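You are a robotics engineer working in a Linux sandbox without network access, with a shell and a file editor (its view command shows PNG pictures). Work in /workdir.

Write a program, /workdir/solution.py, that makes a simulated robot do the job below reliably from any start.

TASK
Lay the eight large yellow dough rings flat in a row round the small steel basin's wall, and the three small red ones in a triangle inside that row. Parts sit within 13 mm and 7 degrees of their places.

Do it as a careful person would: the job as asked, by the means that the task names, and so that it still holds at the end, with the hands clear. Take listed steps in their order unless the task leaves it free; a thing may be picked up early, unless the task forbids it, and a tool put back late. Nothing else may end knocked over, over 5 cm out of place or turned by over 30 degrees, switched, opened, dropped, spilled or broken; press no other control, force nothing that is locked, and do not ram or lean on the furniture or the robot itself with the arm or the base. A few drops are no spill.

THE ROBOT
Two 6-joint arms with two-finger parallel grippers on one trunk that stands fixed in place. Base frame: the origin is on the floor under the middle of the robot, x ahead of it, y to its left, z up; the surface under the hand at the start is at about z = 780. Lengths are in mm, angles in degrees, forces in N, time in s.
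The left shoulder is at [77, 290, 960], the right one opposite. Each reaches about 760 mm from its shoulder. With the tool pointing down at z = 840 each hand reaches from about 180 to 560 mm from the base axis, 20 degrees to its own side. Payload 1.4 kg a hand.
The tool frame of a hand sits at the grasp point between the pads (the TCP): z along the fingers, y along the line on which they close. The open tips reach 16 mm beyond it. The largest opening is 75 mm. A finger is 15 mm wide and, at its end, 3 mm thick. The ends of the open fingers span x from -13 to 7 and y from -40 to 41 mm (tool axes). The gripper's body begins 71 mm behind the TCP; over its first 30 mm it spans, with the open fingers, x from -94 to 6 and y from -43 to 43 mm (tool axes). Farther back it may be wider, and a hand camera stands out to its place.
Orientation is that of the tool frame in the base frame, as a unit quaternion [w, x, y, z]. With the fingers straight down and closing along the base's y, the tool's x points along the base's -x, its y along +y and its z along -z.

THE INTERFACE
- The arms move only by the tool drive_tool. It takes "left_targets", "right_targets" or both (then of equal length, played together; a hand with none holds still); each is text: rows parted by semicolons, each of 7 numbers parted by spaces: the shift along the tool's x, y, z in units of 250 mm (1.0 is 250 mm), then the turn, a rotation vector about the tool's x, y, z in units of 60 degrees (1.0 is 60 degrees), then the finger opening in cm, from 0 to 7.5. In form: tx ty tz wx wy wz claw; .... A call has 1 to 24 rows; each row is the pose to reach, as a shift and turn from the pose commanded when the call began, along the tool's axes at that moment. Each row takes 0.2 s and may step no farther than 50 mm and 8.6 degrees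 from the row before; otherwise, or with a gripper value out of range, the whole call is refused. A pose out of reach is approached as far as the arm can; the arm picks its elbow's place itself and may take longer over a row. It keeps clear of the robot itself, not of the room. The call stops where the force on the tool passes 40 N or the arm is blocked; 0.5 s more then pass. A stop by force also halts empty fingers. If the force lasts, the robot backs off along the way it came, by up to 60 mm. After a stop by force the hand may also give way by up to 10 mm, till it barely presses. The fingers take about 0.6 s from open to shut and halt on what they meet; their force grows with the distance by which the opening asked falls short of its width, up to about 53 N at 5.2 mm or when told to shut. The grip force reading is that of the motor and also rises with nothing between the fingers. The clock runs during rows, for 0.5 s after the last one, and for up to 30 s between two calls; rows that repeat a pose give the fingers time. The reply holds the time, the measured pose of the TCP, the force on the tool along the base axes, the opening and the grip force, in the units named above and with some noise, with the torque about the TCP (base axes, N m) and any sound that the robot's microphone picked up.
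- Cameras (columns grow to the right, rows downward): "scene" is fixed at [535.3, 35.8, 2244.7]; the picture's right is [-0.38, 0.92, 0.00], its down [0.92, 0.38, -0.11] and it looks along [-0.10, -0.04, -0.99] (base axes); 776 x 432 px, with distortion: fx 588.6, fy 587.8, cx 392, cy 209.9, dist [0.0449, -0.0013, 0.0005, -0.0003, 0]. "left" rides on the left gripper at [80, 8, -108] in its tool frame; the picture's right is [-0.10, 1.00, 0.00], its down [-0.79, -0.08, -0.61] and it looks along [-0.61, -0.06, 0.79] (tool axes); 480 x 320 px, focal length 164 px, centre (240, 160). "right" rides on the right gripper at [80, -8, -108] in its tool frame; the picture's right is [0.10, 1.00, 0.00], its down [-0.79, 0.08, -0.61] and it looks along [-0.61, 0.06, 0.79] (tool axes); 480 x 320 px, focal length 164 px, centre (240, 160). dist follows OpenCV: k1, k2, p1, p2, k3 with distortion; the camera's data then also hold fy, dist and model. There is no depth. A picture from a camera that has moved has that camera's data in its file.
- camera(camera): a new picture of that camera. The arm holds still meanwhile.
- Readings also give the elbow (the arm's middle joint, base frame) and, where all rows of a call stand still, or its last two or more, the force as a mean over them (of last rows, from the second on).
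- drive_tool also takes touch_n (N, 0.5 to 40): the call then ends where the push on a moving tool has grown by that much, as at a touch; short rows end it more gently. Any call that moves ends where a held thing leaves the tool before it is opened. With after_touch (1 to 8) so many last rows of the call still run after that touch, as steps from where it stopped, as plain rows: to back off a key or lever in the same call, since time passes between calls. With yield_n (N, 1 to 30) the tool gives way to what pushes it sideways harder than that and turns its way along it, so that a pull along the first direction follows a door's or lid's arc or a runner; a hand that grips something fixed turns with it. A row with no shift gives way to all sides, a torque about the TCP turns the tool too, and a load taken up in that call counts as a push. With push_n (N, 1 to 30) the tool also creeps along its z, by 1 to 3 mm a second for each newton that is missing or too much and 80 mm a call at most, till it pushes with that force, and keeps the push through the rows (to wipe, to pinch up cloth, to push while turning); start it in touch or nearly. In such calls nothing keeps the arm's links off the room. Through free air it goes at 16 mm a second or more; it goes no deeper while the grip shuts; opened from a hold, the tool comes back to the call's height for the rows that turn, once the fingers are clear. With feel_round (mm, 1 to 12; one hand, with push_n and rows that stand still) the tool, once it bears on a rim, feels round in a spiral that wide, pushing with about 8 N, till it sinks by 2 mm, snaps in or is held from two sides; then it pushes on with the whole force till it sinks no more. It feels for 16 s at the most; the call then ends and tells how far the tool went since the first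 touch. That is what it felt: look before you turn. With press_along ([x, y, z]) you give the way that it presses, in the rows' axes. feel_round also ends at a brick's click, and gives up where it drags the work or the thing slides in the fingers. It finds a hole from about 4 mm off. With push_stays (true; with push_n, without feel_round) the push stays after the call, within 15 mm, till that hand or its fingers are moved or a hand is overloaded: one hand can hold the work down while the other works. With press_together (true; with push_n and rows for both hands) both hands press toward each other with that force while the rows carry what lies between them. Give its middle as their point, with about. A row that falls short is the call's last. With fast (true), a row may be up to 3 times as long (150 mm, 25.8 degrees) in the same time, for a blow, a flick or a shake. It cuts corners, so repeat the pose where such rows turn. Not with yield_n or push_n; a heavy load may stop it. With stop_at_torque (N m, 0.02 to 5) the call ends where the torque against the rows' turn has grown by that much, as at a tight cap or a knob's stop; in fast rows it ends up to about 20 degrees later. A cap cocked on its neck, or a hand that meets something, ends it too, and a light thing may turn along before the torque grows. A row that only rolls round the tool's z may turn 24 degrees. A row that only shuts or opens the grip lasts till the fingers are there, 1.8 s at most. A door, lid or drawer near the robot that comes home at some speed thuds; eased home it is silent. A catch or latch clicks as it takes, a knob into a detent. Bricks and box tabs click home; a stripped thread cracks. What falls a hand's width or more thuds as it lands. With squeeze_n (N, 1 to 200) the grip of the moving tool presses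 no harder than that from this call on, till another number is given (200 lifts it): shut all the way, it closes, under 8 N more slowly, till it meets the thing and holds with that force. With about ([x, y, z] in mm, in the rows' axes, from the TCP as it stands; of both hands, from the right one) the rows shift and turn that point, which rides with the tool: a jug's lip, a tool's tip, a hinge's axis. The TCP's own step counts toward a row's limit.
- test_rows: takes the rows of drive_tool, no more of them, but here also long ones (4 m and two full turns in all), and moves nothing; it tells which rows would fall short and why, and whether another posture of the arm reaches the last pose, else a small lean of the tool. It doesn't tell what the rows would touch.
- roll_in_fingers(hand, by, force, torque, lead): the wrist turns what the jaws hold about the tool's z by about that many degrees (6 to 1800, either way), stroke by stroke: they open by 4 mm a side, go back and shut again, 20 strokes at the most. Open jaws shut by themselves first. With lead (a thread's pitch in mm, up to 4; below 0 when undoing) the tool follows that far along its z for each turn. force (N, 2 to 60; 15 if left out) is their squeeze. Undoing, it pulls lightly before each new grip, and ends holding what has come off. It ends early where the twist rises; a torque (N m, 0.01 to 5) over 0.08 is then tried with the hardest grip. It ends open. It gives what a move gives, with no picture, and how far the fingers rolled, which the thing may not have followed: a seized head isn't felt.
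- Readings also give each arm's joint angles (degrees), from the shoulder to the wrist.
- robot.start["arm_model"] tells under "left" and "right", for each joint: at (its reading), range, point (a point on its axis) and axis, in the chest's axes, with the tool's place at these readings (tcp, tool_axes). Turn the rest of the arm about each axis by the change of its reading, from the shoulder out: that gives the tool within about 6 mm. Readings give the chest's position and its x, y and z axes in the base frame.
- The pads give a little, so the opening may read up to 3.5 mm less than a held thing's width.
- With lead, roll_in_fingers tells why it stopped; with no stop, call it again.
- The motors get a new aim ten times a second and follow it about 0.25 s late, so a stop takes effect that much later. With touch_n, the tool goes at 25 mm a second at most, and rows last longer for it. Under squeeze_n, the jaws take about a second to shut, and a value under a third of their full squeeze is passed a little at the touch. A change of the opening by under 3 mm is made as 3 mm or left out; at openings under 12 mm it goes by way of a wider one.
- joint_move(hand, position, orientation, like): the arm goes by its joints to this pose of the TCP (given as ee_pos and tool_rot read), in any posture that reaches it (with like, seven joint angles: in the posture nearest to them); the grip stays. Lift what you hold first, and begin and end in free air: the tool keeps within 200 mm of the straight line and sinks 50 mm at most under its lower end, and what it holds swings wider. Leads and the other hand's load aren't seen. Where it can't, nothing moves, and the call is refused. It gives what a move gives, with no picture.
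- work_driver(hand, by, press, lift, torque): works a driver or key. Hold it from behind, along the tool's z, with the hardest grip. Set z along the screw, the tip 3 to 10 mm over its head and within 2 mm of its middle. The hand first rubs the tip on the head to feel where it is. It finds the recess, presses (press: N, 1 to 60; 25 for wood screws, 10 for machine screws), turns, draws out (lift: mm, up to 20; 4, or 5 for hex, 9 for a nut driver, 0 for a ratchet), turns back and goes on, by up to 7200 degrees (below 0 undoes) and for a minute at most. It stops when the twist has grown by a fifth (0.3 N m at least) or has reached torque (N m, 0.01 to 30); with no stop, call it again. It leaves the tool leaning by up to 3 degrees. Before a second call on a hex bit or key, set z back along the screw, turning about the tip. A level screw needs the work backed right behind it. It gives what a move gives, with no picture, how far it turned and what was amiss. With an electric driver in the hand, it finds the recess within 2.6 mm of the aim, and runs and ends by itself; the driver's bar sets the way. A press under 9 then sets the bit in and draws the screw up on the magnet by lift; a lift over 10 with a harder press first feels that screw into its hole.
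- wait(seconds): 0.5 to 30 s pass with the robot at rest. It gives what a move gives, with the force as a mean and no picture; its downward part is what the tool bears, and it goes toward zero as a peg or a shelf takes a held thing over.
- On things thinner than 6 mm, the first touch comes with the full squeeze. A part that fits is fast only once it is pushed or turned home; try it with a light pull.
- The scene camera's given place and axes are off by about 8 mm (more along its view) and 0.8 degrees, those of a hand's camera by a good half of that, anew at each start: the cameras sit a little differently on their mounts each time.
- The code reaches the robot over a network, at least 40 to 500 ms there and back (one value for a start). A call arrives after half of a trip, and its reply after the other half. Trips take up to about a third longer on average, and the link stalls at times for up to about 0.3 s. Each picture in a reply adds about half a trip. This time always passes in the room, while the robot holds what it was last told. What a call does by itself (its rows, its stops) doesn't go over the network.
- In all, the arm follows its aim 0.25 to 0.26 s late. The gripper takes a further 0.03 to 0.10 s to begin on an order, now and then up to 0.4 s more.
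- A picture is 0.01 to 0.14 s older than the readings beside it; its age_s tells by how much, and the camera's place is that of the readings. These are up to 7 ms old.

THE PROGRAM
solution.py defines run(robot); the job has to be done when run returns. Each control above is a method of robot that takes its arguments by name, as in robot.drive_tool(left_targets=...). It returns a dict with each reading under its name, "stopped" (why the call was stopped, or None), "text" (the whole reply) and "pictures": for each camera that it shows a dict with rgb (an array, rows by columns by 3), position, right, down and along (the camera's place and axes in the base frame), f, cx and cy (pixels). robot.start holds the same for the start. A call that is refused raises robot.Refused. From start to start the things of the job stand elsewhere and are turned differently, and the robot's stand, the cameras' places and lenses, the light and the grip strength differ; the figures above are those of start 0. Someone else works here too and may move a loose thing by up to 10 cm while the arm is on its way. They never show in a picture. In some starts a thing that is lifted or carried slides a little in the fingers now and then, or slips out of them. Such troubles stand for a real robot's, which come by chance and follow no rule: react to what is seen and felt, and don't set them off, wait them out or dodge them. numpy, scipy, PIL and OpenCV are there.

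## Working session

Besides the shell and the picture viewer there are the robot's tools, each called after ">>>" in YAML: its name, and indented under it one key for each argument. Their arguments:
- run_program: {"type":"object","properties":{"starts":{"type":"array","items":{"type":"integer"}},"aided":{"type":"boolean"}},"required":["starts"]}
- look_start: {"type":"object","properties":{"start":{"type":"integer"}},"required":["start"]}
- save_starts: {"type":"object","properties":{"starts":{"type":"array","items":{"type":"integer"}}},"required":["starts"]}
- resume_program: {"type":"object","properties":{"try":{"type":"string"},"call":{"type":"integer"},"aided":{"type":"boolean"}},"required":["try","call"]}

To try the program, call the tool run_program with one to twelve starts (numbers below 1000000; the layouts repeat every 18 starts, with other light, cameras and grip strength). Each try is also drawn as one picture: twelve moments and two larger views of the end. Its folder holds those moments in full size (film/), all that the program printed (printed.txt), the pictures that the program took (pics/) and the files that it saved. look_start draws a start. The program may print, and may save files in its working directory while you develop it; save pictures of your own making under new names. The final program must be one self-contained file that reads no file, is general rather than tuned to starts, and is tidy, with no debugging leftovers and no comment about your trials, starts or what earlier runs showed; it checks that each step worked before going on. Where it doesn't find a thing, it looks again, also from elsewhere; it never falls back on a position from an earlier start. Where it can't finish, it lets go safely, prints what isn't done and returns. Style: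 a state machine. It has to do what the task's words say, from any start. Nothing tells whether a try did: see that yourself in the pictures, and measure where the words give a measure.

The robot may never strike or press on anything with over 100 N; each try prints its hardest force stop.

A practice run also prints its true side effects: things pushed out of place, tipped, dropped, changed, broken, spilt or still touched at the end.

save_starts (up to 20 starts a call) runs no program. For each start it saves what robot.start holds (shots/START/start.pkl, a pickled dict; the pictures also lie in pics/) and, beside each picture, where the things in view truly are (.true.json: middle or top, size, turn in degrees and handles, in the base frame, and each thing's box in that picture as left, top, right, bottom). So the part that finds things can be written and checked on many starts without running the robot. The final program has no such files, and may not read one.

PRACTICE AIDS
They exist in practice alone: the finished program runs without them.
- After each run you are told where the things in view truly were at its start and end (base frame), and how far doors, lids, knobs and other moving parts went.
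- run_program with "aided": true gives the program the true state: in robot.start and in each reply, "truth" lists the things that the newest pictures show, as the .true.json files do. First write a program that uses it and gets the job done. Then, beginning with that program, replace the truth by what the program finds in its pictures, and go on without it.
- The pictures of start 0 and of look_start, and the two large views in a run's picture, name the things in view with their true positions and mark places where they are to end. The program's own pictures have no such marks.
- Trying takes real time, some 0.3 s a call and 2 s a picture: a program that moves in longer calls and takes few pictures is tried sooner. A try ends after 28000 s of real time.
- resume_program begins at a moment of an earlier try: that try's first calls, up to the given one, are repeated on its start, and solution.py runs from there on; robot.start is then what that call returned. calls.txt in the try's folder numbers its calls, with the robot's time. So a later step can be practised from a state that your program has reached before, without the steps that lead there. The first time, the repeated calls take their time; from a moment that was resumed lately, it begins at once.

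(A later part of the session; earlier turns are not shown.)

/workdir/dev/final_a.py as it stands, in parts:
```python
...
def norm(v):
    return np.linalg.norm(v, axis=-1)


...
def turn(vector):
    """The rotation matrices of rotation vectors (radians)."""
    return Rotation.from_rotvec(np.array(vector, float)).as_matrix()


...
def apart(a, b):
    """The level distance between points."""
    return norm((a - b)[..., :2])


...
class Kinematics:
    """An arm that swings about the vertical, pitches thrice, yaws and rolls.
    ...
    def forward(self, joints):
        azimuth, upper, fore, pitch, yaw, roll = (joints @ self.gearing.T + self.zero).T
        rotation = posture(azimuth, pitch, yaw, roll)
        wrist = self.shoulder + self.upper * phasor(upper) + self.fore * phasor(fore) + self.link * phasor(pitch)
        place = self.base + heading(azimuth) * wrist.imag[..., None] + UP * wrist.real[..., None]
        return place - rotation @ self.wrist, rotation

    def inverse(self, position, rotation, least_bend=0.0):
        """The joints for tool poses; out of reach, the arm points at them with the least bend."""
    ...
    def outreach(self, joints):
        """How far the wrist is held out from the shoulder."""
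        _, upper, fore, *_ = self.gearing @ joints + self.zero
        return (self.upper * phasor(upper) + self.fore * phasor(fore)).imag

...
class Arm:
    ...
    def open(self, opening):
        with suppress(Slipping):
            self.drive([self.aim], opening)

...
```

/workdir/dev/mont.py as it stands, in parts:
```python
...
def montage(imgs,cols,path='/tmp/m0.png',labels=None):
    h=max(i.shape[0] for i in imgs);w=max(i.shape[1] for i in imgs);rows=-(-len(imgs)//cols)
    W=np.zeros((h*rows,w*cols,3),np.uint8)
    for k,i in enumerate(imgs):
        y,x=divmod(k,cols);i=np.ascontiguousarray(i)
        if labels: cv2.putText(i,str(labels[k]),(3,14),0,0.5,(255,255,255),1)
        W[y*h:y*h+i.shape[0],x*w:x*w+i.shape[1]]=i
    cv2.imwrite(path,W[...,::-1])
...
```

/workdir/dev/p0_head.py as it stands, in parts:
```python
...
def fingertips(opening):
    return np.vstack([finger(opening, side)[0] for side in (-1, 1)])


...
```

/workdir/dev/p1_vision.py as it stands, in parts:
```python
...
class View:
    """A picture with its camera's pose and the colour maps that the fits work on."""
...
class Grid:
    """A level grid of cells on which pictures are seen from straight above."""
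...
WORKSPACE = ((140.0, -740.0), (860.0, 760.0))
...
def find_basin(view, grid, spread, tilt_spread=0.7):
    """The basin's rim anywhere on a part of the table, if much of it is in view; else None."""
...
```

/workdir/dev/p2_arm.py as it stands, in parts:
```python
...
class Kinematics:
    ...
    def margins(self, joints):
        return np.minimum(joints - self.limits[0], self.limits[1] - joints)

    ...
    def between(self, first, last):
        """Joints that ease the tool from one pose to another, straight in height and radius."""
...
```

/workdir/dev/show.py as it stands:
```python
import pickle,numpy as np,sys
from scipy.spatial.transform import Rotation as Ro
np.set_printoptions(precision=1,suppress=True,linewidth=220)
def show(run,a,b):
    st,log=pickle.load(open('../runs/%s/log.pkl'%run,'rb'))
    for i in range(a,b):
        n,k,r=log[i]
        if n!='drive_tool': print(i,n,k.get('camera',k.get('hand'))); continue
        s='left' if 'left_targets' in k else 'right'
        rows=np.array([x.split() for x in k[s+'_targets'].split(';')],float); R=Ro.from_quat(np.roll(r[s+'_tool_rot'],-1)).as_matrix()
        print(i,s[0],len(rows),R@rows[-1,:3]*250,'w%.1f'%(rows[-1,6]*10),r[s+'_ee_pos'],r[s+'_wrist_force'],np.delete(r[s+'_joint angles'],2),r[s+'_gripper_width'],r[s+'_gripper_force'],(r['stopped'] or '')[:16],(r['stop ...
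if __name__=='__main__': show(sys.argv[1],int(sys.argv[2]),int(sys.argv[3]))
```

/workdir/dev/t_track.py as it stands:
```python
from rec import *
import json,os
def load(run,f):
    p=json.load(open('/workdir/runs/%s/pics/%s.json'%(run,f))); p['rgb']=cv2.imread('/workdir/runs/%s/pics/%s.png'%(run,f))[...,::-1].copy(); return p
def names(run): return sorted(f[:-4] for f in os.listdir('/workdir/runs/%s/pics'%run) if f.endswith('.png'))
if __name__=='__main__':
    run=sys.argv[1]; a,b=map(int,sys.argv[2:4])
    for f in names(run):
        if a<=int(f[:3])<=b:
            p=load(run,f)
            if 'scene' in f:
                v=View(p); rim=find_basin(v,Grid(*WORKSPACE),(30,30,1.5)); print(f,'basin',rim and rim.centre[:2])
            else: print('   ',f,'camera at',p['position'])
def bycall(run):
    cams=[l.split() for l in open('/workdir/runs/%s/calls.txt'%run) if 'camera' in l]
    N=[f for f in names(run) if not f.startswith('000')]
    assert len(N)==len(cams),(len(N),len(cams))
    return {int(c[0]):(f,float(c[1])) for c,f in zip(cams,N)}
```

```bash
cd /workdir/dev; cat > t_scan.py <<'E'
from t_track import *
import pickle
from multiprocessing import Pool
st=pickle.load(open(sorted(glob.glob('/workdir/shots/*/start.pkl'))[0],'rb'))
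K={s:Kinematics(st,s) for s in ('left','right')}
def tcp_of(run,f):
    p=json.load(open('/workdir/runs/%s/pics/%s.json'%(run,f))); side=f.split('_')[1]
    ax=np.array([p['right'],p['down'],p['along']]).T
    s=1 if 'left' in f else -1
    M=Rotation.from_matrix(np.array([[-0.10*s,1,0],[-0.79,-0.08*s,-0.61],[-0.61,-0.06*s,0.79]]).T).as_matrix()
    R=Rotation.from_matrix(ax).as_matrix()@M.T; tcp=np.array(p['position'])-R@np.array([80,8*s,-108])
    return tcp,K[side].inverse(tcp,R),side
def scan(run):
    B=bycall(run); out=[]; last=None; seq=[]; rises=[]
    for c,(f,t) in B.items():
        if 'scene' in f:
            rim=find_basin(View(load(run,f)),Grid(*WORKSPACE),(30,30,1.5)); b=rim.centre[:2]
            if last is not None and norm(b-last[1])>1.5: out.append('   basin %d-%d t%.0f moved %s looks %s'%(last[0],c,t,b-last[1],[int(s[1][2]) for s in seq]))
            last=(c,b); seq=[]
        else:
            tcp,j,side=tcp_of(run,f); seq.append((c,tcp,j))
            if len(seq)>=4 and seq[-1][0]-seq[-2][0]>=6 and seq[-2][1][2]<835:
                h=[s for s in seq if apart(s[1],tcp)<30][0]
                rises.append((tcp[2]-h[1][2],j[2]))
                if tcp[2]-h[1][2]<-9: out.append('   rise %d t%.0f %s z %.0f vs hover %.0f  j %s hover j %s ncalls %d'%(c,t,side,tcp[2],h[1][2],j[:4],h[2][:4],seq[-1][0]-seq[-2][0]))
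    return run,out,rises
if __name__=='__main__':
    runs=sorted(r for r in os.listdir('/workdir/runs') if r.startswith(tuple(sys.argv[1:])))
    R=[]
    with Pool(4) as P:
        for run,out,rises in P.imap(scan,runs):
            print(run,len(rises)); R+=rises
            for o in out: print(o)
    R=np.array(R); print(np.percentile(R[:,0],[0,1,5,25,50,75,95,100]))
E
nproc; time python3 t_scan.py 054 055
```

```text
2
054_start1008 13
   basin 58-70 t168 moved [-25.8 -12.5] looks [869]
   basin 256-284 t597 moved [-0.3  2.1] looks [868, 841, 830, 872, 872, 837, 824]
054_start1009 15
   basin 84-97 t197 moved [-129.9  -48.8] looks [859]
   basin 544-556 t1048 moved [133.1  49.2] looks [860]
054_start1010 16
   basin 65-72 t151 moved [-88.1 -30.8] looks [857]
   basin 256-285 t542 moved [1.2 1.5] looks [867, 827, 815, 868, 860, 828, 809]
   basin 403-433 t801 moved [-2.1  0.8] looks [858, 836, 821, 863, 865, 829, 817]
   basin 570-582 t1106 moved [90.  29.9] looks [856]
054_start1011 19
   basin 65-99 t202 moved [ 59.6 -66.1] looks [852, 831, 820, 863, 861, 859, 835, 823]
   basin 159-187 t370 moved [ 1.9 -1.1] looks [860, 833, 821, 863, 861, 825, 814]
054_start1012 11
   basin 246-277 t499 moved [-0.5 -1.5] looks [865, 861, 826, 813, 867, 862, 829, 816]
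   basin 277-312 t559 moved [-3.5 -0. ] looks [863, 827, 813, 865, 862, 828, 817]
054_start1013 14
   basin 198-226 t415 moved [1.5 2.7] looks [857, 832, 819, 860, 861, 824, 812]
   basin 313-341 t612 moved [-1.4 -2.9] looks [859, 832, 820, 862, 862, 825, 816]
054_start1014 12
054_start1015 13
054_start1016 18
   basin 56-68 t148 moved [-59.4 -15.4] looks [856]
   basin 167-202 t388 moved [  2.1 -26.3] looks [860, 835, 825, 866, 865, 858, 831, 819]
   rise 394 t721 right z 848 vs hover 859  j [38.3 64.7 37.1 79.2] hover j [38.3 61.1 41.8 75.4] ncalls 7
   basin 610-622 t1110 moved [60.  41.1] looks [857]
054_start1017 18
   basin 58-65 t138 moved [ 62.  -15.8] looks [859]
   basin 65-77 t169 moved [-76.2 -12.4] looks [857]
   basin 342-370 t678 moved [1. 3.] looks [864, 838, 824, 866, 863, 833, 813]
   rise 531 t984 right z 853 vs hover 865  j [32.4 65.4 35.5 48.7] hover j [32.7 63.  37.7 48.3] ncalls 7
   basin 516-545 t1006 moved [-3.1  1.1] looks [865, 836, 826, 853, 865, 830, 819]
054_start1018 14
   basin 218-247 t526 moved [1.  2.2] looks [863, 836, 821, 863, 856, 833, 813]
054_start1019 14
   basin 361-390 t717 moved [-2.2 -0.5] looks [860, 832, 819, 863, 861, 830, 815]
055_start1020 19
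   basin 68-80 t183 moved [-60.7 -32.2] looks [849]
   rise 158 t340 right z 854 vs hover 863  j [37.7 59.4 44.7 53.8] hover j [38.5 62.2 36.8 62. ] ncalls 9
   rise 274 t577 right z 854 vs hover 864  j [38.1 59.7 44.  54.6] hover j [39.  63.5 34.1 63.1] ncalls 7
   rise 332 t693 right z 850 vs hover 864  j [38.2 58.9 46.4 53.2] hover j [39.3 61.5 37.8 61.3] ncalls 7
   basin 317-347 t723 moved [0.8 1.7] looks [863, 829, 814, 849, 861, 825, 810]
   rise 393 t824 right z 839 vs hover 865  j [38.2 66.3 34.2 60.8] hover j [39.4 60.9 38.9 60.4] ncalls 7
   basin 378-409 t857 moved [  4.2 -37.7] looks [864, 829, 812, 839, 857, 864, 830, 819]
   rise 424 t889 right z 837 vs hover 856  j [38.3 63.9 39.1 59.1] hover j [39.6 59.3 43.9 57.8] ncalls 7
   rise 559 t1187 right z 838 vs hover 854  j [38.3 63.2 40.4 57.6] hover j [39.5 59.1 44.6 57.5] ncalls 9
   basin 659-671 t1428 moved [56.8 71. ] looks [853]
055_start1021 11
055_start1022 13
   basin 108-138 t265 moved [-0.7  1.4] looks [859, 833, 820, 863, 861, 827, 815]
   basin 167-195 t360 moved [0.9 1.4] looks [859, 835, 820, 861, 864, 829, 818]
   basin 341-374 t658 moved [-1.5  0.2] looks [861, 835, 823, 863, 864, 829, 817]
   basin 424-461 t825 moved [-2.   0.2] looks [862, 864, 862, 832, 818, 815, 869, 862, 826, 818]
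055_start1023 14
   basin 92-121 t290 moved [1.7 0.5] looks [863, 840, 822, 861, 862, 831, 815]
   basin 213-243 t555 moved [1.4 2.4] looks [860, 826, 815, 866, 867, 832, 814]
055_start1024 12
   basin 312-347 t661 moved [-3.5  1.1] looks [867, 836, 823, 868, 862, 830, 818]
055_start1025 11
   basin 75-107 t211 moved [ 1.  -1.2] looks [855, 830, 818, 866, 861, 824, 811]
   basin 231-269 t493 moved [-2.3 -0.8] looks [859, 862, 856, 857, 828, 819, 874, 863, 830, 817]
   basin 297-326 t590 moved [-2.7  0.6] looks [859, 833, 818, 860, 860, 827, 816]
055_start1026 16
   basin 56-68 t160 moved [-24.3 -10.9] looks [871]
   basin 130-157 t343 moved [  2.1 -10.3] looks [874, 848, 835, 879, 868]
   basin 317-349 t730 moved [1.4 0.9] looks [869, 842, 830, 872, 865, 823, 807]
055_start1027 15
   basin 68-80 t196 moved [-119.3  -41.2] looks [858]
   basin 110-121 t295 moved [-17.5  -5.3] looks [859]
   basin 150-180 t415 moved [ 0.9 -2.1] looks [861, 829, 816, 862, 862, 828, 815]
   basin 556-568 t1274 moved [136.5  49.9] looks [860]
055_start1028 15
   basin 65-77 t159 moved [-58.7 -15.2] looks [857]
   basin 249-283 t512 moved [1.1 1.8] looks [863, 858, 831, 820, 870, 858, 824, 813]
   basin 403-433 t770 moved [-2.9 -0.5] looks [860, 834, 823, 864, 861, 826, 812]
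   basin 532-544 t995 moved [63.5 10.7] looks [857]
055_start1034 16
   basin 56-68 t148 moved [-54.9 -13.1] looks [857]
   rise 372 t704 right z 846 vs hover 860  j [43.8 60.7 42.9 65. ] hover j [42.9 57.5 45.9 63.5] ncalls 7
   basin 385-413 t771 moved [-0.4  2. ] looks [857, 831, 820, 861, 859, 824, 809]
   rise 459 t851 right z 846 vs hover 860  j [43.5 61.2 42.  65.2] hover j [43.1 57.7 45.5 63.4] ncalls 7
   basin 444-472 t872 moved [-3.2  0.8] looks [860, 833, 820, 845, 863, 827, 813]
   basin 568-580 t1082 moved [59.9  9.6] looks [858]
055_start1035 17
   basin 59-71 t161 moved [-31.1  -8.7] looks [857]
   basin 236-269 t546 moved [2.  0.6] looks [865, 868, 835, 824, 870, 867, 826, 815]
055_start1038 21
   basin 69-81 t164 moved [-61.2 -30.4] looks [854]
   rise 105 t214 right z 843 vs hover 861  j [39.1 66.4 33.  62.1] hover j [40.2 60.1 41.2 59.5] ncalls 7
   rise 162 t313 right z 848 vs hover 863  j [37.4 66.4 31.7 63.1] hover j [38.8 61.7 37.8 61.1] ncalls 7
   basin 206-234 t454 moved [-1.4 -3.7] looks [856, 828, 818, 861, 866]
   basin 263-291 t564 moved [-1.1 -9. ] looks [856, 829, 818, 860, 856]
   rise 410 t787 right z 838 vs hover 862  j [37.4 65.3 36.3 60.3] hover j [38.7 60.5 40.2 59.4] ncalls 7
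   basin 395-423 t809 moved [  1.6 -14.2] looks [862, 829, 818, 838, 858, 822, 808]
   rise 467 t888 right z 839 vs hover 857  j [37.3 62.9 40.7 58.4] hover j [38.5 59.  44.3 57.3] ncalls 7
   rise 528 t996 right z 841 vs hover 865  j [37.6 65.8 34.8 60.3] hover j [38.7 60.6 39.3 59.9] ncalls 8
   basin 512-536 t1010 moved [ 15.4 -80.1] looks [865, 832, 819, 841, 856]
   basin 609-642 t1216 moved [-2.3 -0. ] looks [856, 829, 817, 860, 868, 831, 816]
   rise 697 t1322 right z 842 vs hover 869  j [-17.9  64.1  37.5  63.3] hover j [-17.   59.8  39.7  64.6] ncalls 7
   rise 727 t1375 right z 844 vs hover 854  j [-31.1  65.9  34.2  58.9] hover j [-30.4  59.1  44.9  56.7] ncalls 9
   basin 741-753 t1440 moved [ 51.8 139.2] looks [857]
[-27.1 -21.   -6.4   0.9   2.6   4.2   8.3  31.9]
real	1m24.317s
user	2m21.868s
sys	0m13.373s
```

```bash
cd /workdir/dev; ls ../runs/*/log.pkl | sed 's/..\/runs\///; s/\/log.pkl//' | tr '\n' ' '; cat > t_rise.py <<'E'
from rec import *
import os,sys
from show import show
for run in sorted(os.listdir('/workdir/runs')):
    if not run.startswith(tuple(sys.argv[1:])) or not os.path.exists('/workdir/runs/%s/log.pkl'%run): continue
    st,log=pickle.load(open('/workdir/runs/%s/log.pkl'%run,'rb'))
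    for i,(n,k,r) in enumerate(log):
        if n!='drive_tool' or i<3 or i+1>=len(log) or log[i+1][0]!='camera': continue
        s='left' if 'left_targets' in k else 'right'
        n0,k0,r0=log[i-1]
        if n0!='drive_tool' or s+'_targets' not in k0 or ';' in k0[s+'_targets']: continue
        dz=r[s+'_ee_pos'][2]-r0[s+'_ee_pos'][2]
        if r0[s+'_ee_pos'][2]<830 and dz<42: print(run,i,s,'dz %.0f'%dz,np.delete(r0[s+'_joint angles'],2)[:4],np.delete(r[s+'_joint angles'],2)[:4],r['stopped'])
E
time python3 t_rise.py 04 050 051 052 053
```

```text
003_start0 004_start5 004_start9 005_start12 006_start5 007_start5 008_start13 008_start5 009_start5 009_start8 011_start5 011_start7 018_start11 018_start14 018_start5 018_start7 033_start0 033_start11 033_start14 033_start5 033_start7 033_start9 040_start113 040_start131 040_start149 040_start167 040_start185 040_start203 040_start23 040_start41 040_start5 040_start59 040_start77 040_start95 042_start1 042_start10 042_start12 042_start13 042_start15 042_start16 042_start17 042_start2 042_start3 042_start4 042_start6 042_start8 043_start1 043_start4 043_start9 044_start216 044_start217 044_start218 044_start219 044_start221 044_start222 044_start223 044_start224 044_start227 044_start228 044_start230 044_start233 045_start237 045_start238 045_start240 045_start241 045_start244 045_start245 045_start247 045_start248 045_start249 045_start250 045_start251 045_start255 047_start247 047_start251 047_start255 047_start256 047_start258 047_start259 047_start262 047_start263 047_start265 047_start266 047_start268 047_start269 048_start700 048_start701 048_start702 048_start703 048_start704 048_start705 048_start706 048_start707 048_start708 048_start709 048_start710 048_start711 049_start712 049_start713 049_start714 049_start715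 049_start716 049_start717 049_start718 049_start719 049_start720 049_start723 049_start724 049_start727 040_start113 69 right dz 41 [-21.1  37.7  92.2  47. ] [-21.1  34.   88.2  54.3] None
040_start131 118 right dz 34 [-19.5  37.4  91.4  48.1] [-19.5  34.4  88.   54.2] None
040_start131 198 left dz 38 [-17.9  32.9  99.2  47. ] [-17.8  29.3  95.5  54.1] None
040_start41 131 right dz 41 [-18.   32.4 100.3  45. ] [-18.1  28.1  96.8  52.6] None
040_start5 116 right dz 38 [-18.7  34.7  96.8  46.1] [-18.7  31.7  92.1  53.5] None
040_start5 195 left dz 41 [-11.3  28.6 106.3  40.2] [-11.2  24.7 101.7  48.8] None
040_start59 138 right dz 42 [-20.7  38.7  91.2  46.7] [-20.7  35.2  86.8  54.5] None
040_start77 197 left dz 41 [ -6.8  23.5 115.4  40.8] [ -6.8  18.9 111.1  49.3] None
040_start95 118 right dz 37 [-20.5  37.2  92.2  46.5] [-20.4  34.2  88.   53.7] None
042_start12 139 right dz 2 [13.6 70.8 35.7 53.2] [13.6 79.2 17.6 72.7] None
042_start15 130 right dz 35 [53.8 62.4 47.6 49. ] [53.9 62.7 38.8 58.6] None
042_start16 99 right dz 36 [41.5 67.5 40.9 69. ] [41.5 72.2 23.2 85.2] None
042_start16 132 right dz 40 [53.1 63.1 46.5 52. ] [53.1 63.4 36.7 62.3] None
042_start17 251 right dz 16 [69.2 69.9 33.3 60.6] [69.2 76.1 16.8 77.2] None
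042_start17 324 right dz 6 [65.9 67.9 38.7 50.7] [65.9 76.5 18.9 69.2] None
042_start2 134 right dz 32 [14.4 68.2 42.4 41.6] [14.3 71.2 28.6 54.5] None
042_start2 208 right dz 3 [14.5 70.9 36.6 45.7] [14.5 75.5 25.1 60.1] None
042_start2 238 right dz -12 [35.9 69.4 35.3 54.1] [35.8 76.6 22.8 70.9] None
042_start2 696 right dz 29 [45.1 64.6 43.  64.9] [45.  66.3 33.3 74.3] None
042_start2 866 right dz 40 [-36.2  67.6  41.4  67.6] [-36.1  72.9  22.1  84.4] None
042_start8 403 right dz 40 [23.8 66.9 44.2 41.3] [23.7 68.2 32.2 53.6] None
042_start8 468 right dz 38 [50.5 63.4 47.4 45.1] [50.4 63.8 37.7 55.8] None
042_start8 530 right dz 30 [24.  69.  39.7 45.9] [24.  73.3 23.4 62.5] None
042_start8 559 right dz 14 [24.  69.4 39.  45.7] [24.  76.5 20.2 64.5] None
042_start8 734 right dz 40 [38.  63.4 49.6 37.3] [38.  64.3 38.3 48.9] None
044_start218 93 right dz 36 [42.7 61.8 48.6 58.9] [42.8 61.2 41.6 68. ] None
044_start218 344 right dz 31 [41.7 62.5 47.1 59.6] [41.7 63.8 37.6 70. ] None
044_start224 447 right dz 40 [44.4 64.4 44.2 54. ] [44.4 65.7 32.4 65.7] None
044_start228 92 right dz 35 [38.5 64.3 45.2 57.4] [38.4 65.6 34.5 68.2] None
044_start228 212 right dz 31 [39.7 63.3 48.1 49.5] [39.7 64.3 39.  59.9] None
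044_start228 270 right dz 33 [39.9 62.1 50.4 48.6] [39.9 62.9 41.1 59.3] None
044_start228 329 right dz 35 [40.  62.3 50.1 49. ] [39.9 63.4 39.9 60. ] None
045_start251 132 right dz 34 [53.5 64.5 44.  57. ] [53.5 69.8 25.8 71.4] None
047_start251 136 right dz 31 [53.9 66.4 40.3 59.6] [53.9 73.1 19.7 76.3] None
047_start251 187 right dz 38 [68.6 61.7 50.4 47.4] [68.6 62.3 40.3 58.2] None
047_start269 133 right dz 37 [53.6 62.5 48.2 53. ] [53.6 62.8 39.2 62.9] None
048_start702 305 right dz 41 [55.2 60.6 49.5 50. ] [55.1 59.5 42.4 58.8] None
048_start704 428 right dz 32 [42.2 61.6 48.9 58.1] [42.2 61.7 41.5 67.2] None
049_start714 158 right dz 40 [37.9 64.9 45.1 51. ] [37.8 66.2 33.5 61.6] None
049_start714 275 right dz 37 [37.5 63.  48.9 48.8] [37.6 63.8 38.7 59.8] None
049_start714 452 right dz 37 [37.7 63.1 48.9 48. ] [37.7 63.8 38.8 58.8] None
049_start714 516 right dz 33 [37.9 63.  49.1 47.8] [37.9 63.1 41.1 57.7] None
049_start717 112 right dz 41 [40.6 62.  48.3 51.6] [40.6 61.9 39.1 61.7] None
049_start718 168 right dz 33 [53.8 63.1 46.4 52.9] [53.9 63.6 37.8 62.3] None
049_start719 256 right dz 39 [60.9 66.6 44.  67.6] [60.9 67.5 33.  78.4] None
real	0m24.672s
user	0m10.056s
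sys	0m4.454s
```

```bash
cd /workdir/dev; cat > t_rise2.py <<'E'
from rec import *
import sys
def detail(run,a,b):
    st,log=pickle.load(open('/workdir/runs/%s/log.pkl'%run,'rb'))
    K={s:Kinematics(st,s) for s in ('left','right')}
    def mot(r,s): return K[s].inverse(np.array(r[s+'_ee_pos']),Rotation.from_quat(np.roll(r[s+'_tool_rot'],-1)).as_matrix())
    aim={s:mot(st,s) for s in K}
    for i,(n,k,r) in enumerate(log[:b]):
        if n=='joint_move':
            s=k['hand']; aim[s]=K[s].inverse(np.array(k['position']),Rotation.from_quat(np.roll(k['orientation'],-1)).as_matrix())
        if n=='drive_tool':
            s='left' if 'left_targets' in k else 'right'
            rows=np.array([x.split() for x in k[s+'_targets'].split(';')],float)
            p,R=K[s].forward(aim[s])
            A=K[s].inverse(p+250*rows[:,:3]@R.T,R@turn(np.radians(60*rows[:,3:6])))
            aim[s]=A[-1]
            if i>=a:
                print(i,s,len(rows),'w',rows[-1,6],'mot',mot(r,s),'aim-mot',aim[s]-mot(r,s),'pos',r[s+'_ee_pos'],'F',r[s+'_wrist_force'],r['stopped'],[l for l in r['text'].split('\n') if not l.startswith(('left','right','clock','chest','stopped'))])
                if i==b-1: print(A)
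        elif i>=a: print(i,n)
        if r.get('stopped'):
            for s in K: aim[s]=mot(r,s)
if __name__=='__main__': detail(sys.argv[1],int(sys.argv[2]),int(sys.argv[3]))
E
python3 t_rise2.py 049_start714 505 517;python3 t_rise2.py 049_start714 266 276; python3 t_rise2.py 048_start704 418 429
```

```text
505 right 20 w 6.94 mot [39.  59.9 42.6 58.3 92.1  5.8] aim-mot [-0.3  1.7 -0.3 -0.2  0.9  0.6] pos [479.5, 37.3, 856.5] F [-2.3, -1.8, 0.3] None []
506 camera
507 right 7 w 6.94 mot [37.9 61.3 47.2 51.9 92.2  5.8] aim-mot [-0.5  1.8  0.2 -0.6  0.7  0.8] pos [489.7, 31.5, 825.4] F [0.1, 0.5, 1.9] None []
508 camera
509 right 5 w 6.94 mot [37.9 62.1 48.5 49.7 92.2  5.9] aim-mot [-0.5  1.6  0.7 -0.9  0.7  0.6] pos [490.4, 32.1, 812.6] F [0.3, -0.7, 1.4] None []
510 camera
511 right 3 w 6.94 mot [37.9 62.2 48.6 49.5 92.2  5.9] aim-mot [-0.5  1.5  0.8 -1.1  0.7  0.6] pos [490.4, 32.1, 811.3] F [-1.0, -0.9, 0.6] None []
512 right 9 w 6.94 mot [37.9 63.1 48.9 48.  92.1  5.9] aim-mot [-0.6  1.7  2.3 -2.2  0.9  0.7] pos [491.8, 34.5, 802.5] F [-0.6, 0.4, 1.8] stopped in row 7 (right hand): the force on the tool changed by as much as was asked; the commanded pose now lies on the row's line, as far along as the tool got []
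513 right 1 w 5.59 mot [37.9 63.  49.1 47.8 92.   6. ] aim-mot [ 0.   0.1 -0.2  0.2  0.1 -0.1] pos [491.7, 34.5, 802.5] F [1.7, 1.7, 0.3] None []
514 right 1 w 5.42 mot [37.9 63.  49.1 47.8 92.   5.9] aim-mot [ 0.   0.1 -0.3  0.2  0.1 -0.1] pos [491.7, 34.4, 802.5] F [1.4, 1.7, 1.3] None []
515 right 1 w 5.13 mot [37.9 63.  49.1 47.8 92.   5.9] aim-mot [ 0.1  0.1 -0.2  0.2  0.1 -0.1] pos [491.8, 34.3, 802.5] F [1.6, 0.5, 0.7] None []
516 right 7 w 4.96 mot [38.  63.2 40.9 57.8 92.1  5.9] aim-mot [-0.   0.4 -2.4  1.6  0.  -0. ] pos [487.7, 31.5, 835.3] F [-3.3, -1.6, -1.2] None []
[[37.9 60.6 47.9 49.  92.1  5.9]
 [37.9 60.  46.2 51.3 92.1  5.9]
 [37.9 59.5 41.5 56.4 92.1  5.9]
 [37.9 63.5 41.5 56.4 92.1  5.9]
 [37.9 63.7 38.5 59.3 92.1  5.9]
 [37.9 63.7 38.5 59.3 92.1  5.9]
 [37.9 63.7 38.5 59.3 92.1  5.9]]
266 right 7 w 6.94 mot [37.6 63.  43.2 54.8 92.1  5.7] aim-mot [-0.6  1.6  0.9 -1.2  0.7  0.6] pos [492.0, 30.8, 827.4] F [0.5, 1.5, 0.6] None []
267 camera
268 right 6 w 6.94 mot [38.2 63.3 45.  52.7 92.2  5.7] aim-mot [ 0.3  2.1  0.3 -0.8  0.7 -1. ] pos [488.6, 34.4, 816.5] F [0.9, 0.3, 2.2] None []
269 camera
270 right 3 w 6.94 mot [37.6 63.3 45.8 52.3 91.9  5.3] aim-mot [-0.4  1.7  0.1 -0.7 -0.9 -0.6] pos [490.5, 29.3, 813.1] F [0.9, -0.1, 1.1] None []
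271 right 10 w 6.94 mot [37.6 63.1 48.8 48.9 91.7  5.3] aim-mot [-0.6  2.5  0.3 -1.  -0.9 -0.7] pos [490.9, 30.2, 802.7] F [0.0, 0.5, 0.7] stopped in row 9 (right hand): the force on the tool changed by as much as was asked; the commanded pose now lies on the row's line, as far along as the tool got []
272 right 1 w 5.59 mot [37.6 62.9 49.  48.8 91.6  5.3] aim-mot [ 0.   0.2 -0.3  0.2  0.1 -0. ] pos [490.6, 30.2, 802.8] F [1.3, 1.4, 0.3] None []
273 right 1 w 5.35 mot [37.5 62.9 49.1 48.7 91.6  5.3] aim-mot [ 0.1  0.2 -0.4  0.2  0.1 -0.1] pos [490.8, 29.8, 802.7] F [1.2, 1.7, 0.0] None []
274 right 1 w 5.04 mot [37.6 62.8 49.2 48.7 91.7  5.4] aim-mot [ 0.   0.2 -0.5  0.3  0.1 -0.1] pos [490.5, 30.0, 802.7] F [1.2, 1.9, 0.5] stopped in row 1 (right hand): the held thing left the tool; the commanded pose is now the measured one []
275 right 7 w 4.98 mot [37.6 63.7 38.9 59.6 91.7  5.2] aim-mot [-0.  -0.2 -0.3  0.5 -0.   0.1] pos [488.9, 29.0, 839.6] F [-1.8, -2.7, -1.6] None []
[[37.6 60.4 48.  49.8 91.7  5.4]
 [37.6 59.9 46.2 52.1 91.7  5.4]
 [37.6 59.4 41.6 57.3 91.7  5.4]
 [37.6 63.4 41.6 57.3 91.7  5.4]
 [37.6 63.6 38.6 60.2 91.7  5.4]
 [37.6 63.6 38.6 60.2 91.7  5.4]
 [37.6 63.6 38.6 60.2 91.7  5.4]]
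418 camera
419 right 5 w 6.94 mot [41.7 61.1 48.3 59.4 90.4 -2.1] aim-mot [-0.2  1.7  0.2 -0.9  1.1 -0.7] pos [439.5, 34.1, 818.7] F [-2.3, -1.5, 1.0] None []
420 camera
421 right 3 w 6.94 mot [42.1 60.7 49.  58.8 90.4 -2.1] aim-mot [ 0.4  2.2 -0.3 -0.3  0.9 -0.8] pos [437.1, 37.0, 818.7] F [0.2, -0.1, 1.7] None []
422 right 9 w 6.94 mot [42.2 61.8 48.6 58.3 90.2 -2.1] aim-mot [ 0.7  2.   1.9 -2.9  1.3 -0.8] pos [437.2, 38.9, 811.5] F [0.7, -0.2, 1.1] stopped in row 7 (right hand): the force on the tool changed by as much as was asked; the commanded pose now lies on the row's line, as far along as the tool got []
423 right 3 w 6.94 mot [42.3 61.5 49.2 57.9 90.4 -2. ] aim-mot [ 0.4  1.9  0.1 -0.7  0.7 -0.1] pos [436.6, 38.8, 811.0] F [2.8, 0.5, 4.5] None []
424 right 6 w 6.94 mot [42.2 61.9 48.5 58.4 90.3 -2.1] aim-mot [ 0.7  2.   2.  -3.   1.2 -0. ] pos [437.2, 38.9, 811.4] F [0.1, 0.0, 2.6] stopped in row 5 (right hand): the force on the tool changed by as much as was asked; the commanded pose now lies on the row's line, as far along as the tool got []
425 right 1 w 5.59 mot [42.2 61.8 48.6 58.3 90.2 -2.1] aim-mot [ 0.   0.1 -0.1  0.1  0.1 -0. ] pos [437.0, 39.1, 811.5] F [0.7, 1.8, 0.1] None []
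426 right 1 w 5.36 mot [42.2 61.9 48.5 58.4 90.2 -2.1] aim-mot [ 0.   0.  -0.   0.   0.1  0. ] pos [437.3, 39.0, 811.5] F [1.0, 0.6, 0.2] None []
427 right 1 w 5.07 mot [42.2 61.8 48.6 58.3 90.2 -2.1] aim-mot [ 0.   0.1 -0.1  0.1  0.1  0. ] pos [437.1, 39.0, 811.5] F [2.3, 0.6, 0.5] None []
428 right 7 w 4.99 mot [42.2 61.6 41.7 66.9 90.2 -2.1] aim-mot [ 0.   1.4 -4.5  3.1  0.1 -0. ] pos [433.2, 35.1, 843.0] F [-2.4, -3.0, -0.8] None []
[[42.2 59.4 47.4 59.5 90.3 -2.1]
 [42.2 59.  45.4 61.8 90.3 -2.1]
 [42.2 58.7 40.5 67.1 90.3 -2.1]
 [42.2 62.8 40.5 67.1 90.3 -2.1]
 [42.2 63.  37.2 70.1 90.3 -2.1]
 [42.2 63.  37.2 70.1 90.3 -2.1]
 [42.2 63.  37.2 70.1 90.3 -2.1]]
```

```bash
cd /workdir/dev; cat > t_dip.py <<'E'
from rec import *
import os,sys
rowsout=[]
for run in sorted(os.listdir('/workdir/runs')):
    if not run.startswith(tuple(sys.argv[1:])) or not os.path.exists('/workdir/runs/%s/log.pkl'%run): continue
    st,log=pickle.load(open('/workdir/runs/%s/log.pkl'%run,'rb'))
    K={s:Kinematics(st,s) for s in ('left','right')}
    def mot(r,s): return K[s].inverse(np.array(r[s+'_ee_pos']),Rotation.from_quat(np.roll(r[s+'_tool_rot'],-1)).as_matrix())
    aim={s:mot(st,s) for s in K}; prev=dict(aim)
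    for i,(n,k,r) in enumerate(log):
        if n=='joint_move':
            s=k['hand']; aim[s]=K[s].inverse(np.array(k['position']),Rotation.from_quat(np.roll(k['orientation'],-1)).as_matrix())
        if n=='drive_tool':
            s='left' if 'left_targets' in k else 'right'
            rows=np.array([x.split() for x in k[s+'_targets'].split(';')],float)
            p,R=K[s].forward(aim[s])
            A=K[s].inverse(p+250*rows[:,:3]@R.T,R@turn(np.radians(60*rows[:,3:6])))
            a0=aim[s]; aim[s]=A[-1]; m=mot(r,s); z0=K[s].forward(prev[s])[0][2]
            if len(rows)>=9 and 'touch_n' not in k and z0<880 and z0>835 and r[s+'_ee_pos'][2]<880 and norm((K[s].forward(prev[s])[0]-K[s].forward(m)[0])[:2])>40:
                zc=K[s].forward(A)[0][:,2]
                rowsout.append((r[s+'_ee_pos'][2],zc.min(),K[s].outreach(m),(aim[s]-m)[1],len(rows)==24,bool(r['stopped'])))
                if r[s+'_ee_pos'][2]<851: print(run,i,s,len(rows),'z0 %.0f z %.0f cmd zmin %.0f'%(z0,r[s+'_ee_pos'][2],zc.min()),'mot',m[:4],'aim-mot',(aim[s]-m)[:4],'sh aims',A[-7:,1],(r['stopped'] or '')[25:60])
            prev[s]=m
        if n=='joint_move': prev[s]=mot(r,s)
        if r.get('stopped'):
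            for s in K: aim[s]=mot(r,s)
R=np.array(rowsout); print(len(R)); print('z',np.percentile(R[:,0],[0,1,5,25,50,75,95,100]),'cmd',np.percentile(R[:,1],[0,1,5,25,50,75,95,100]))
E
time python3 t_dip.py 044 045 047 048 049
```

```text
044_start216 179 right 24 z0 876 z 849 cmd zmin 860 mot [41.9 58.5 47.4 61.6] aim-mot [-0.5 -1.7  0.6 -0.9] sh aims [57.1 57.  57.  56.9 56.9 56.9 56.8] 
044_start221 225 right 24 z0 875 z 840 cmd zmin 840 mot [44.3 58.8 48.6 66.2] aim-mot [-0.4  0.7 -1.4  0.7] sh aims [59.  59.  59.1 59.2 59.3 59.4 59.5] 
044_start228 361 left 24 z0 862 z 849 cmd zmin 850 mot [10.4 56.1 51.6 69.6] aim-mot [ 0.4 -2.5  0.9 -0.9] sh aims [54.4 54.2 54.1 54.  53.8 53.7 53.5] 
044_start228 451 left 24 z0 862 z 836 cmd zmin 850 mot [30.4 56.5 53.7 65.3] aim-mot [ 0.3 -3.   1.6  0.2] sh aims [54.5 54.2 54.  53.8 53.7 53.6 53.4] 
045_start245 65 right 24 z0 870 z 832 cmd zmin 825 mot [56.6 56.2 55.2 63.2] aim-mot [ 0.5  0.4  1.  -1.1] sh aims [56.2 56.2 56.3 56.4 56.5 56.6 56.6] 
045_start250 135 right 24 z0 874 z 845 cmd zmin 858 mot [33.4 56.  52.9 65.9] aim-mot [-0.4 -2.   0.3 -1. ] sh aims [56.1 55.6 55.1 54.8 54.6 54.3 54. ] 
047_start255 390 left 15 z0 872 z 846 cmd zmin 839 mot [50.6 54.9 53.8 58.3] aim-mot [ 0.5  1.3 -0.6 -1.3] sh aims [55.9 56.1 56.2 56.2 56.2 56.2 56.2] 
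047_start263 62 right 24 z0 867 z 841 cmd zmin 856 mot [56.5 55.8 53.9 62. ] aim-mot [ 0.4 -2.1  0.3 -1. ] sh aims [53.9 53.9 53.8 53.8 53.8 53.8 53.7] 
047_start268 100 right 24 z0 863 z 850 cmd zmin 852 mot [31.4 55.2 53.1 71.9] aim-mot [-0.2 -2.   0.3  1.1] sh aims [54.1 54.  53.8 53.7 53.5 53.4 53.2] 
047_start268 133 right 24 z0 858 z 844 cmd zmin 846 mot [30.3 59.5 46.1 71.9] aim-mot [-0.2 -2.4  1.1 -1.4] sh aims [60.9 60.3 59.6 59.  58.4 57.7 57.1] 
047_start268 196 right 24 z0 866 z 833 cmd zmin 825 mot [65.9 62.5 42.8 60.8] aim-mot [ 0.4  2.1 -1.9  0.6] sh aims [62.6 63.  63.4 63.8 64.2 64.4 64.6] 
047_start268 200 right 24 z0 866 z 836 cmd zmin 851 mot [67.9 66.2 38.1 61.4] aim-mot [-0.4 -2.  -0.3 -0.6] sh aims [65.9 65.6 65.2 64.9 64.5 64.4 64.2] 
048_start700 103 right 24 z0 864 z 845 cmd zmin 852 mot [32.3 55.  54.7 71.1] aim-mot [-0.4 -2.7  0.2  0.5] sh aims [53.3 53.2 53.  52.9 52.7 52.5 52.4] 
048_start700 135 right 24 z0 872 z 850 cmd zmin 837 mot [32.5 60.9 41.7 70.8] aim-mot [-0.1 -2.   0.1 -1. ] sh aims [67.4 65.1 62.9 62.2 61.3 60.2 59. ] 
048_start702 165 right 24 z0 876 z 846 cmd zmin 835 mot [40.8 59.1 47.2 62.4] aim-mot [-0.4  1.3 -0.4  0.7] sh aims [60.1 60.2 60.2 60.3 60.3 60.4 60.4] 
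048_start702 166 right 24 z0 846 z 850 cmd zmin 831 mot [21.3 60.7 44.1 64.6] aim-mot [-0.4  0.9  0.4  0.4] sh aims [61.3 61.4 61.4 61.5 61.5 61.6 61.6] 
048_start703 291 left 24 z0 865 z 851 cmd zmin 851 mot [39.1 67.5 29.1 81.8] aim-mot [ 0.3  4.7 -9.3  6.5] sh aims [52.9 52.8 52.8 52.8 52.7 62.5 72.2] 
048_start704 154 right 16 z0 861 z 836 cmd zmin 848 mot [12.9 74.3 24.4 80.8] aim-mot [-0.3 -2.6  1.8 -0.6] sh aims [69.6 70.3 71.  71.5 71.7 71.7 71.7] 
048_start704 156 right 15 z0 868 z 841 cmd zmin 835 mot [37.  67.5 43.3 62.4] aim-mot [ 0.3  1.8 -1.5 -0.7] sh aims [68.  68.5 68.9 69.2 69.3 69.3 69.3] 
048_start704 216 right 24 z0 865 z 849 cmd zmin 846 mot [36.2 59.4 46.  75.6] aim-mot [-0.4  0.8 -0.8  0.4] sh aims [59.7 59.8 59.9 60.  60.  60.1 60.2] 
048_start704 217 right 24 z0 849 z 850 cmd zmin 844 mot [19.1 61.7 42.1 77.5] aim-mot [-0.2  0.7 -0.7 -0.7] sh aims [61.6 61.7 61.9 62.  62.1 62.3 62.4] 
048_start705 435 left 13 z0 871 z 849 cmd zmin 840 mot [50.6 56.2 50.5 61. ] aim-mot [ 0.3  1.1 -0.1 -1.6] sh aims [57.  57.2 57.3 57.3 57.3 57.3 57.3] 
048_start708 211 right 24 z0 860 z 822 cmd zmin 836 mot [46.1 52.1 65.6 57.9] aim-mot [-0.  -2.6  0.9 -1.9] sh aims [57.4 56.2 54.9 53.6 52.3 50.9 49.6] 
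048_start711 222 right 24 z0 863 z 834 cmd zmin 833 mot [36.6 62.  43.5 69.7] aim-mot [-0.6  0.1 -0.1  0. ] sh aims [61.5 61.6 61.7 61.8 61.9 62.  62.1] 
048_start711 303 right 24 z0 865 z 828 cmd zmin 834 mot [36.1 62.3 44.2 68.3] aim-mot [-0.8 -0.9  0.4  0.6] sh aims [61.1 61.1 61.2 61.2 61.3 61.3 61.4] 
048_start711 308 right 24 z0 866 z 841 cmd zmin 853 mot [25.1 60.3 46.2 67.4] aim-mot [ 0.6 -2.1 -0.2 -0.6] sh aims [58.6 58.6 58.5 58.4 58.4 58.3 58.2] 
048_start711 309 right 24 z0 841 z 844 cmd zmin 854 mot [42.  59.2 47.8 67. ] aim-mot [ 0.5 -2.7  0.8 -1. ] sh aims [56.9 56.9 56.8 56.7 56.7 56.6 56.5] 
048_start711 373 right 24 z0 863 z 849 cmd zmin 840 mot [35.4 62.1 40.2 73.5] aim-mot [-0.6  1.2 -0.3  0.3] sh aims [62.9 63.  63.1 63.1 63.1 63.2 63.3] 
048_start711 402 right 24 z0 865 z 850 cmd zmin 842 mot [35.8 63.6 37.3 74.9] aim-mot [-0.4  0.5  0.7 -0.1] sh aims [64.1 64.1 64.1 64.1 64.1 64.1 64.1] 
048_start711 667 left 24 z0 861 z 821 cmd zmin 810 mot [25.8 65.6 39.2 63.2] aim-mot [-0.2  1.4 -0.3 -0.7] sh aims [65.9 66.1 66.4 66.5 66.7 66.8 67. ] 
048_start711 684 left 24 z0 848 z 816 cmd zmin 828 mot [26.6 60.9 51.7 65.5] aim-mot [ 0.3 -1.3 -0.8  1.2] sh aims [61.2 60.9 60.7 60.5 60.2 59.9 59.7] 
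049_start714 423 left 24 z0 862 z 846 cmd zmin 850 mot [22.5 55.5 53.4 67.8] aim-mot [ 0.6 -2.4  0.6  0.1] sh aims [54.  53.8 53.6 53.5 53.4 53.3 53.2] 
049_start714 486 left 24 z0 861 z 838 cmd zmin 849 mot [29.1 54.8 56.6 63.2] aim-mot [ 0.4 -2.5  1.  -0.2] sh aims [53.1 52.9 52.8 52.6 52.5 52.5 52.4] 
1083
z [815.6 839.6 855.  859.4 861.5 864.3 870.  879.5] cmd [810.3 835.4 846.3 853.5 856.8 866.1 876.3 890.9]
real	0m22.607s
user	0m19.673s
sys	0m1.864s
```

```bash
cd /workdir/dev; cat > t_tmp.py <<'E'
from t_track import *
run='055_start1038'
B=bycall(run)
ims=[load(run,B[c][0])['rgb'] for c in (223,227,280,284)]
ims+=[cv2.resize(load(run,B[c][0])['rgb'][120:400,150:570],(480,320)) for c in (234,291)]
montage(ims,2,labels=['223','227','280','284','234','291'])
E
python3 t_tmp.py
```

```text
(no output)
```

View /tmp/m0.png

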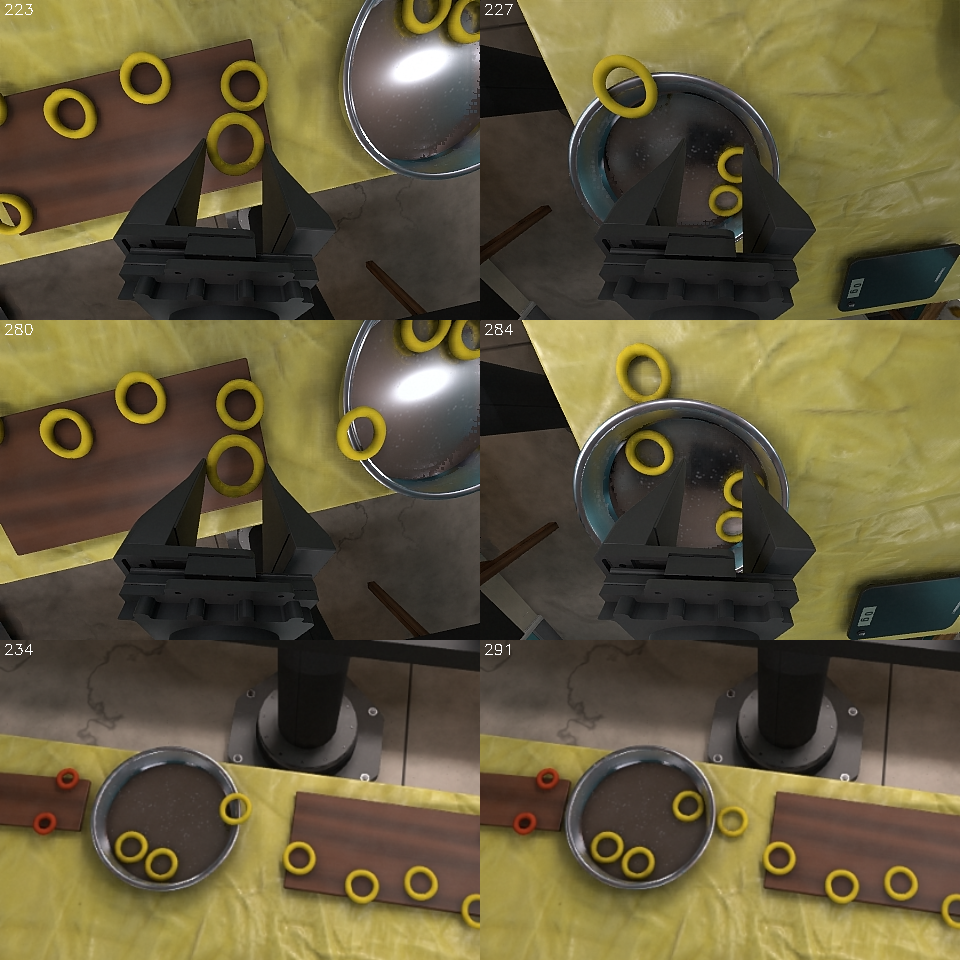

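```bash
cd /workdir/dev; mkdir -p old/od9; cp p0_head.py p1_vision.py p2_arm.py p3_plan.py p4_job.py p5_dbg.py old/od9/; cat > t_pairs.py <<'E'
from t_scan import *
pairs=[]; rises=[]
for run in sorted(r for r in os.listdir('/workdir/runs') if r.startswith(('054','055'))):
    B=bycall(run); seq=[]
    for c,(f,t) in B.items():
        if 'scene' in f: seq=[]; continue
        tcp,j,side=tcp_of(run,f)
        if seq and seq[-1][3]==side:
            if seq[-1][1][2]>835 and tcp[2]>845 and (apart(seq[-1][1],tcp)>15): pairs.append((run,seq[-1][0],side,seq[-1][2],j))
        if tcp[2]<826: rises.append((run,c,side,j))
        seq.append((c,tcp,j,side))
pickle.dump((pairs,rises),open('/tmp/pairs.pkl','wb')); print(len(pairs),len(rises))
for run,c,side,a,b in pairs:
    k=K[side]; P=np.vstack([a,k.between(a,b)]); p,R=k.forward(P)
    low=p[:,2]+(R[:,2]@fingertips(50.).T).min(1)
    if low.min()<min(low[0],low[-1])-10: print(run,c,side,'ends %.0f %.0f min %.0f'%(low[0],low[-1],low.min()),'elbow margin %.0f %.0f min %.0f'%(k.margins(a)[2],k.margins(b)[2],k.margins(P)[:,2].min()),'max step',abs(np.diff(P,axis=0)).max(0)[1:4])
E
python3 t_pairs.py; grep -n "def between" -B2 -A16 p2_arm.py; grep -n "def follow" -A28 p2_arm.py; grep -n "def rise" -A12 p2_arm.py; grep -n "TRAVEL_Z" p*.py
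```

```text
655 762
054_start1010 117 right ends 842 860 min 831 elbow margin 23 20 min 7 max step [ 7.9 15.8  8.2]
054_start1016 183 right ends 851 849 min 801 elbow margin 31 24 min 6 max step [10.8 23.6 13.6]
055_start1020 362 left ends 843 843 min 830 elbow margin 28 28 min 2 max step [12.7 25.8 13.1]
055_start1020 454 left ends 843 842 min 823 elbow margin 24 28 min 1 max step [12.7 26.1 13.7]
055_start1020 526 left ends 842 844 min 818 elbow margin 31 27 min 2 max step [12.6 26.2 14. ]
055_start1024 140 right ends 855 841 min 822 elbow margin 19 52 min 4 max step [14.8 31.3 16.7]
055_start1024 330 left ends 850 845 min 818 elbow margin 74 15 min 2 max step [17.4 39.8 22.3]
055_start1026 146 right ends 860 850 min 816 elbow margin 27 22 min 5 max step [10.  21.5 11.9]
055_start1026 203 right ends 857 846 min 829 elbow margin 45 21 min 3 max step [16.4 34.4 18.2]
055_start1034 157 right ends 854 838 min 805 elbow margin 17 14 min 3 max step [ 6.4 13.3  7.3]
055_start1035 206 right ends 848 849 min 823 elbow margin 29 20 min 7 max step [ 9.7 20.4 10.8]
055_start1038 223 right ends 844 847 min 819 elbow margin 26 17 min 0 max step [10.3 21.1 11.2]
055_start1038 280 right ends 842 837 min 814 elbow margin 31 20 min 7 max step [10.6 21.9 11.7]
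055_start1038 592 left ends 840 841 min 816 elbow margin 28 39 min 6 max step [13.6 28.4 15.2]
055_start1038 626 right ends 843 849 min 823 elbow margin 33 41 min 5 max step [14.  30.4 16.5]
110-        return (np.minimum(to_plate, to_base) - BALL_RADII).min(-1)
111-
112:    def between(self, first, last):
113-        """Joints that ease the tool from one pose to another, straight in height and radius."""
114-        (start, end), turns = self.forward(np.array([first, last]))
115-        angle = max(np.degrees(norm(turn_vector(turns[0].T @ turns[1]))), abs(last - first)[[0, ROLL]].max())
116-        count = int(np.ceil(max(norm(end - start) / 26, angle / 5))) + 1
117-        part = 0.5 - 0.5 * np.cos(np.pi * np.arange(1, count + 1) / count)
118-        plain = first + np.outer(part, last - first)
119-        ends = np.array([(bearing(p - self.base), apart(p, self.base), p[2]) for p in (start, end)])
120-        azimuth, radius, height = (ends[0] + np.outer(part, ends[1] - ends[0])).T
121-        places = self.base + heading(azimuth) * radius[:, None] + np.outer(height, UP)
122-        exact = self.inverse(places, self.forward(plain)[1])
123-        return np.where((self.margins(exact) > 0).all(1)[:, None], exact, plain)
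124-
125-
126-class Arm:
127-    """An arm with its hand and camera, corrected for joint friction and for crooked readings."""
128-    FRICTION = np.array([0.5, 0.37, 1.0, 1.13, 0.9, 0.82])    # by how much a moving motor trails its aim
251:    def follow(self, goals, stride=46.0):
252-        """Move through the goals (joints); whether a slip was real is left to the next look."""
253-        for _ in range(8):
254-            path = [self.joints]
255-            for goal in np.clip(goals, *self.kinematics.limits):
256-                path.extend(self.kinematics.between(path[-1], goal))
257-            with suppress(Slipping):
258-                self.glide(self.lead(path[1:]), stride)
259-                break
260-        reached, wanted = self.kinematics.forward(np.array([self.joints, path[-1]]))[0]
261-        if norm(wanted - reached) > 25:
262-            self.correct_aim()
263-            raise Stopped("the hand fell short of its goal")
264-
265-    def travel(self, position, rotation):
266-        """Go to a pose at travelling height, from another such pose or from the parking place."""
267-        goal = self.solve(position, rotation)
268-        goals = [self.tucked(self.azimuth(goal)), goal] if self.parked else [goal]
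269-        self.parked = False
270-        self.follow(goals)
271-
272-    def hover(self, position, rotation):
273-        self.travel(at_height(position, TRAVEL_Z + self.overhang(rotation)), rotation)
274-
275-    def descent(self, position, rotation):
276-        """Joints for a lower pose, pitched a little if that spares the shoulder and elbow from turning back."""
277-        pitches = np.arange(-3, 3.1, 0.25)
278-        axis = heading(self.azimuth(self.joints) + 90)
279-        goals = self.solve(position, turn(np.outer(np.radians(pitches), axis)) @ rotation)
307:    def rise(self):
308-        """Go straight up to travelling height; at the end of its reach, the hand leans outward for that."""
309-        position, rotation = self.pose()
310-        for pitch in np.radians(range(0, -25, -3)):
311-            leant = turn(pitch * heading(self.azimuth(self.joints) + 90)) @ rotation
312-            goal = self.solve(at_height(position, max(position[2], TRAVEL_Z + self.overhang(leant))), leant)
313-            if self.kinematics.margins(goal)[ELBOW] > 12:
314-                break
315-        self.follow([goal])
316-
317-    def park(self):
318-        """Swing out of the scene camera's view; the move by joints also sets the commanded pose anew."""
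319-        if self.parked:
p2_arm.py:7:TRAVEL_Z = 842.0                              # fingertips and rings pass over the basin from here up
p2_arm.py:273:        self.travel(at_height(position, TRAVEL_Z + self.overhang(rotation)), rotation)
p2_arm.py:312:            goal = self.solve(at_height(position, max(position[2], TRAVEL_Z + self.overhang(leant))), leant)
p3_plan.py:266:    above = position + (TRAVEL_Z + TUBE - ring.centre[2]) * UP
p3_plan.py:401:    cost[lowest < TRAVEL_Z] = np.inf
p5_dbg.py:123:        if R is not None and np.isfinite(arm.strain(at_height(arm.over(place, R, 0) + 1.2 * out, TRAVEL_Z + arm.overhang(R)), R)) and self.wanted(0.4):
p5_dbg.py:125:            p0, R0 = arm.pose(); goal = arm.solve(at_height(arm.over(place, R, 0) + out + np.r_[self.rng.normal(0, 2, 2), 0], TRAVEL_Z + arm.overhang(R)), R)
```

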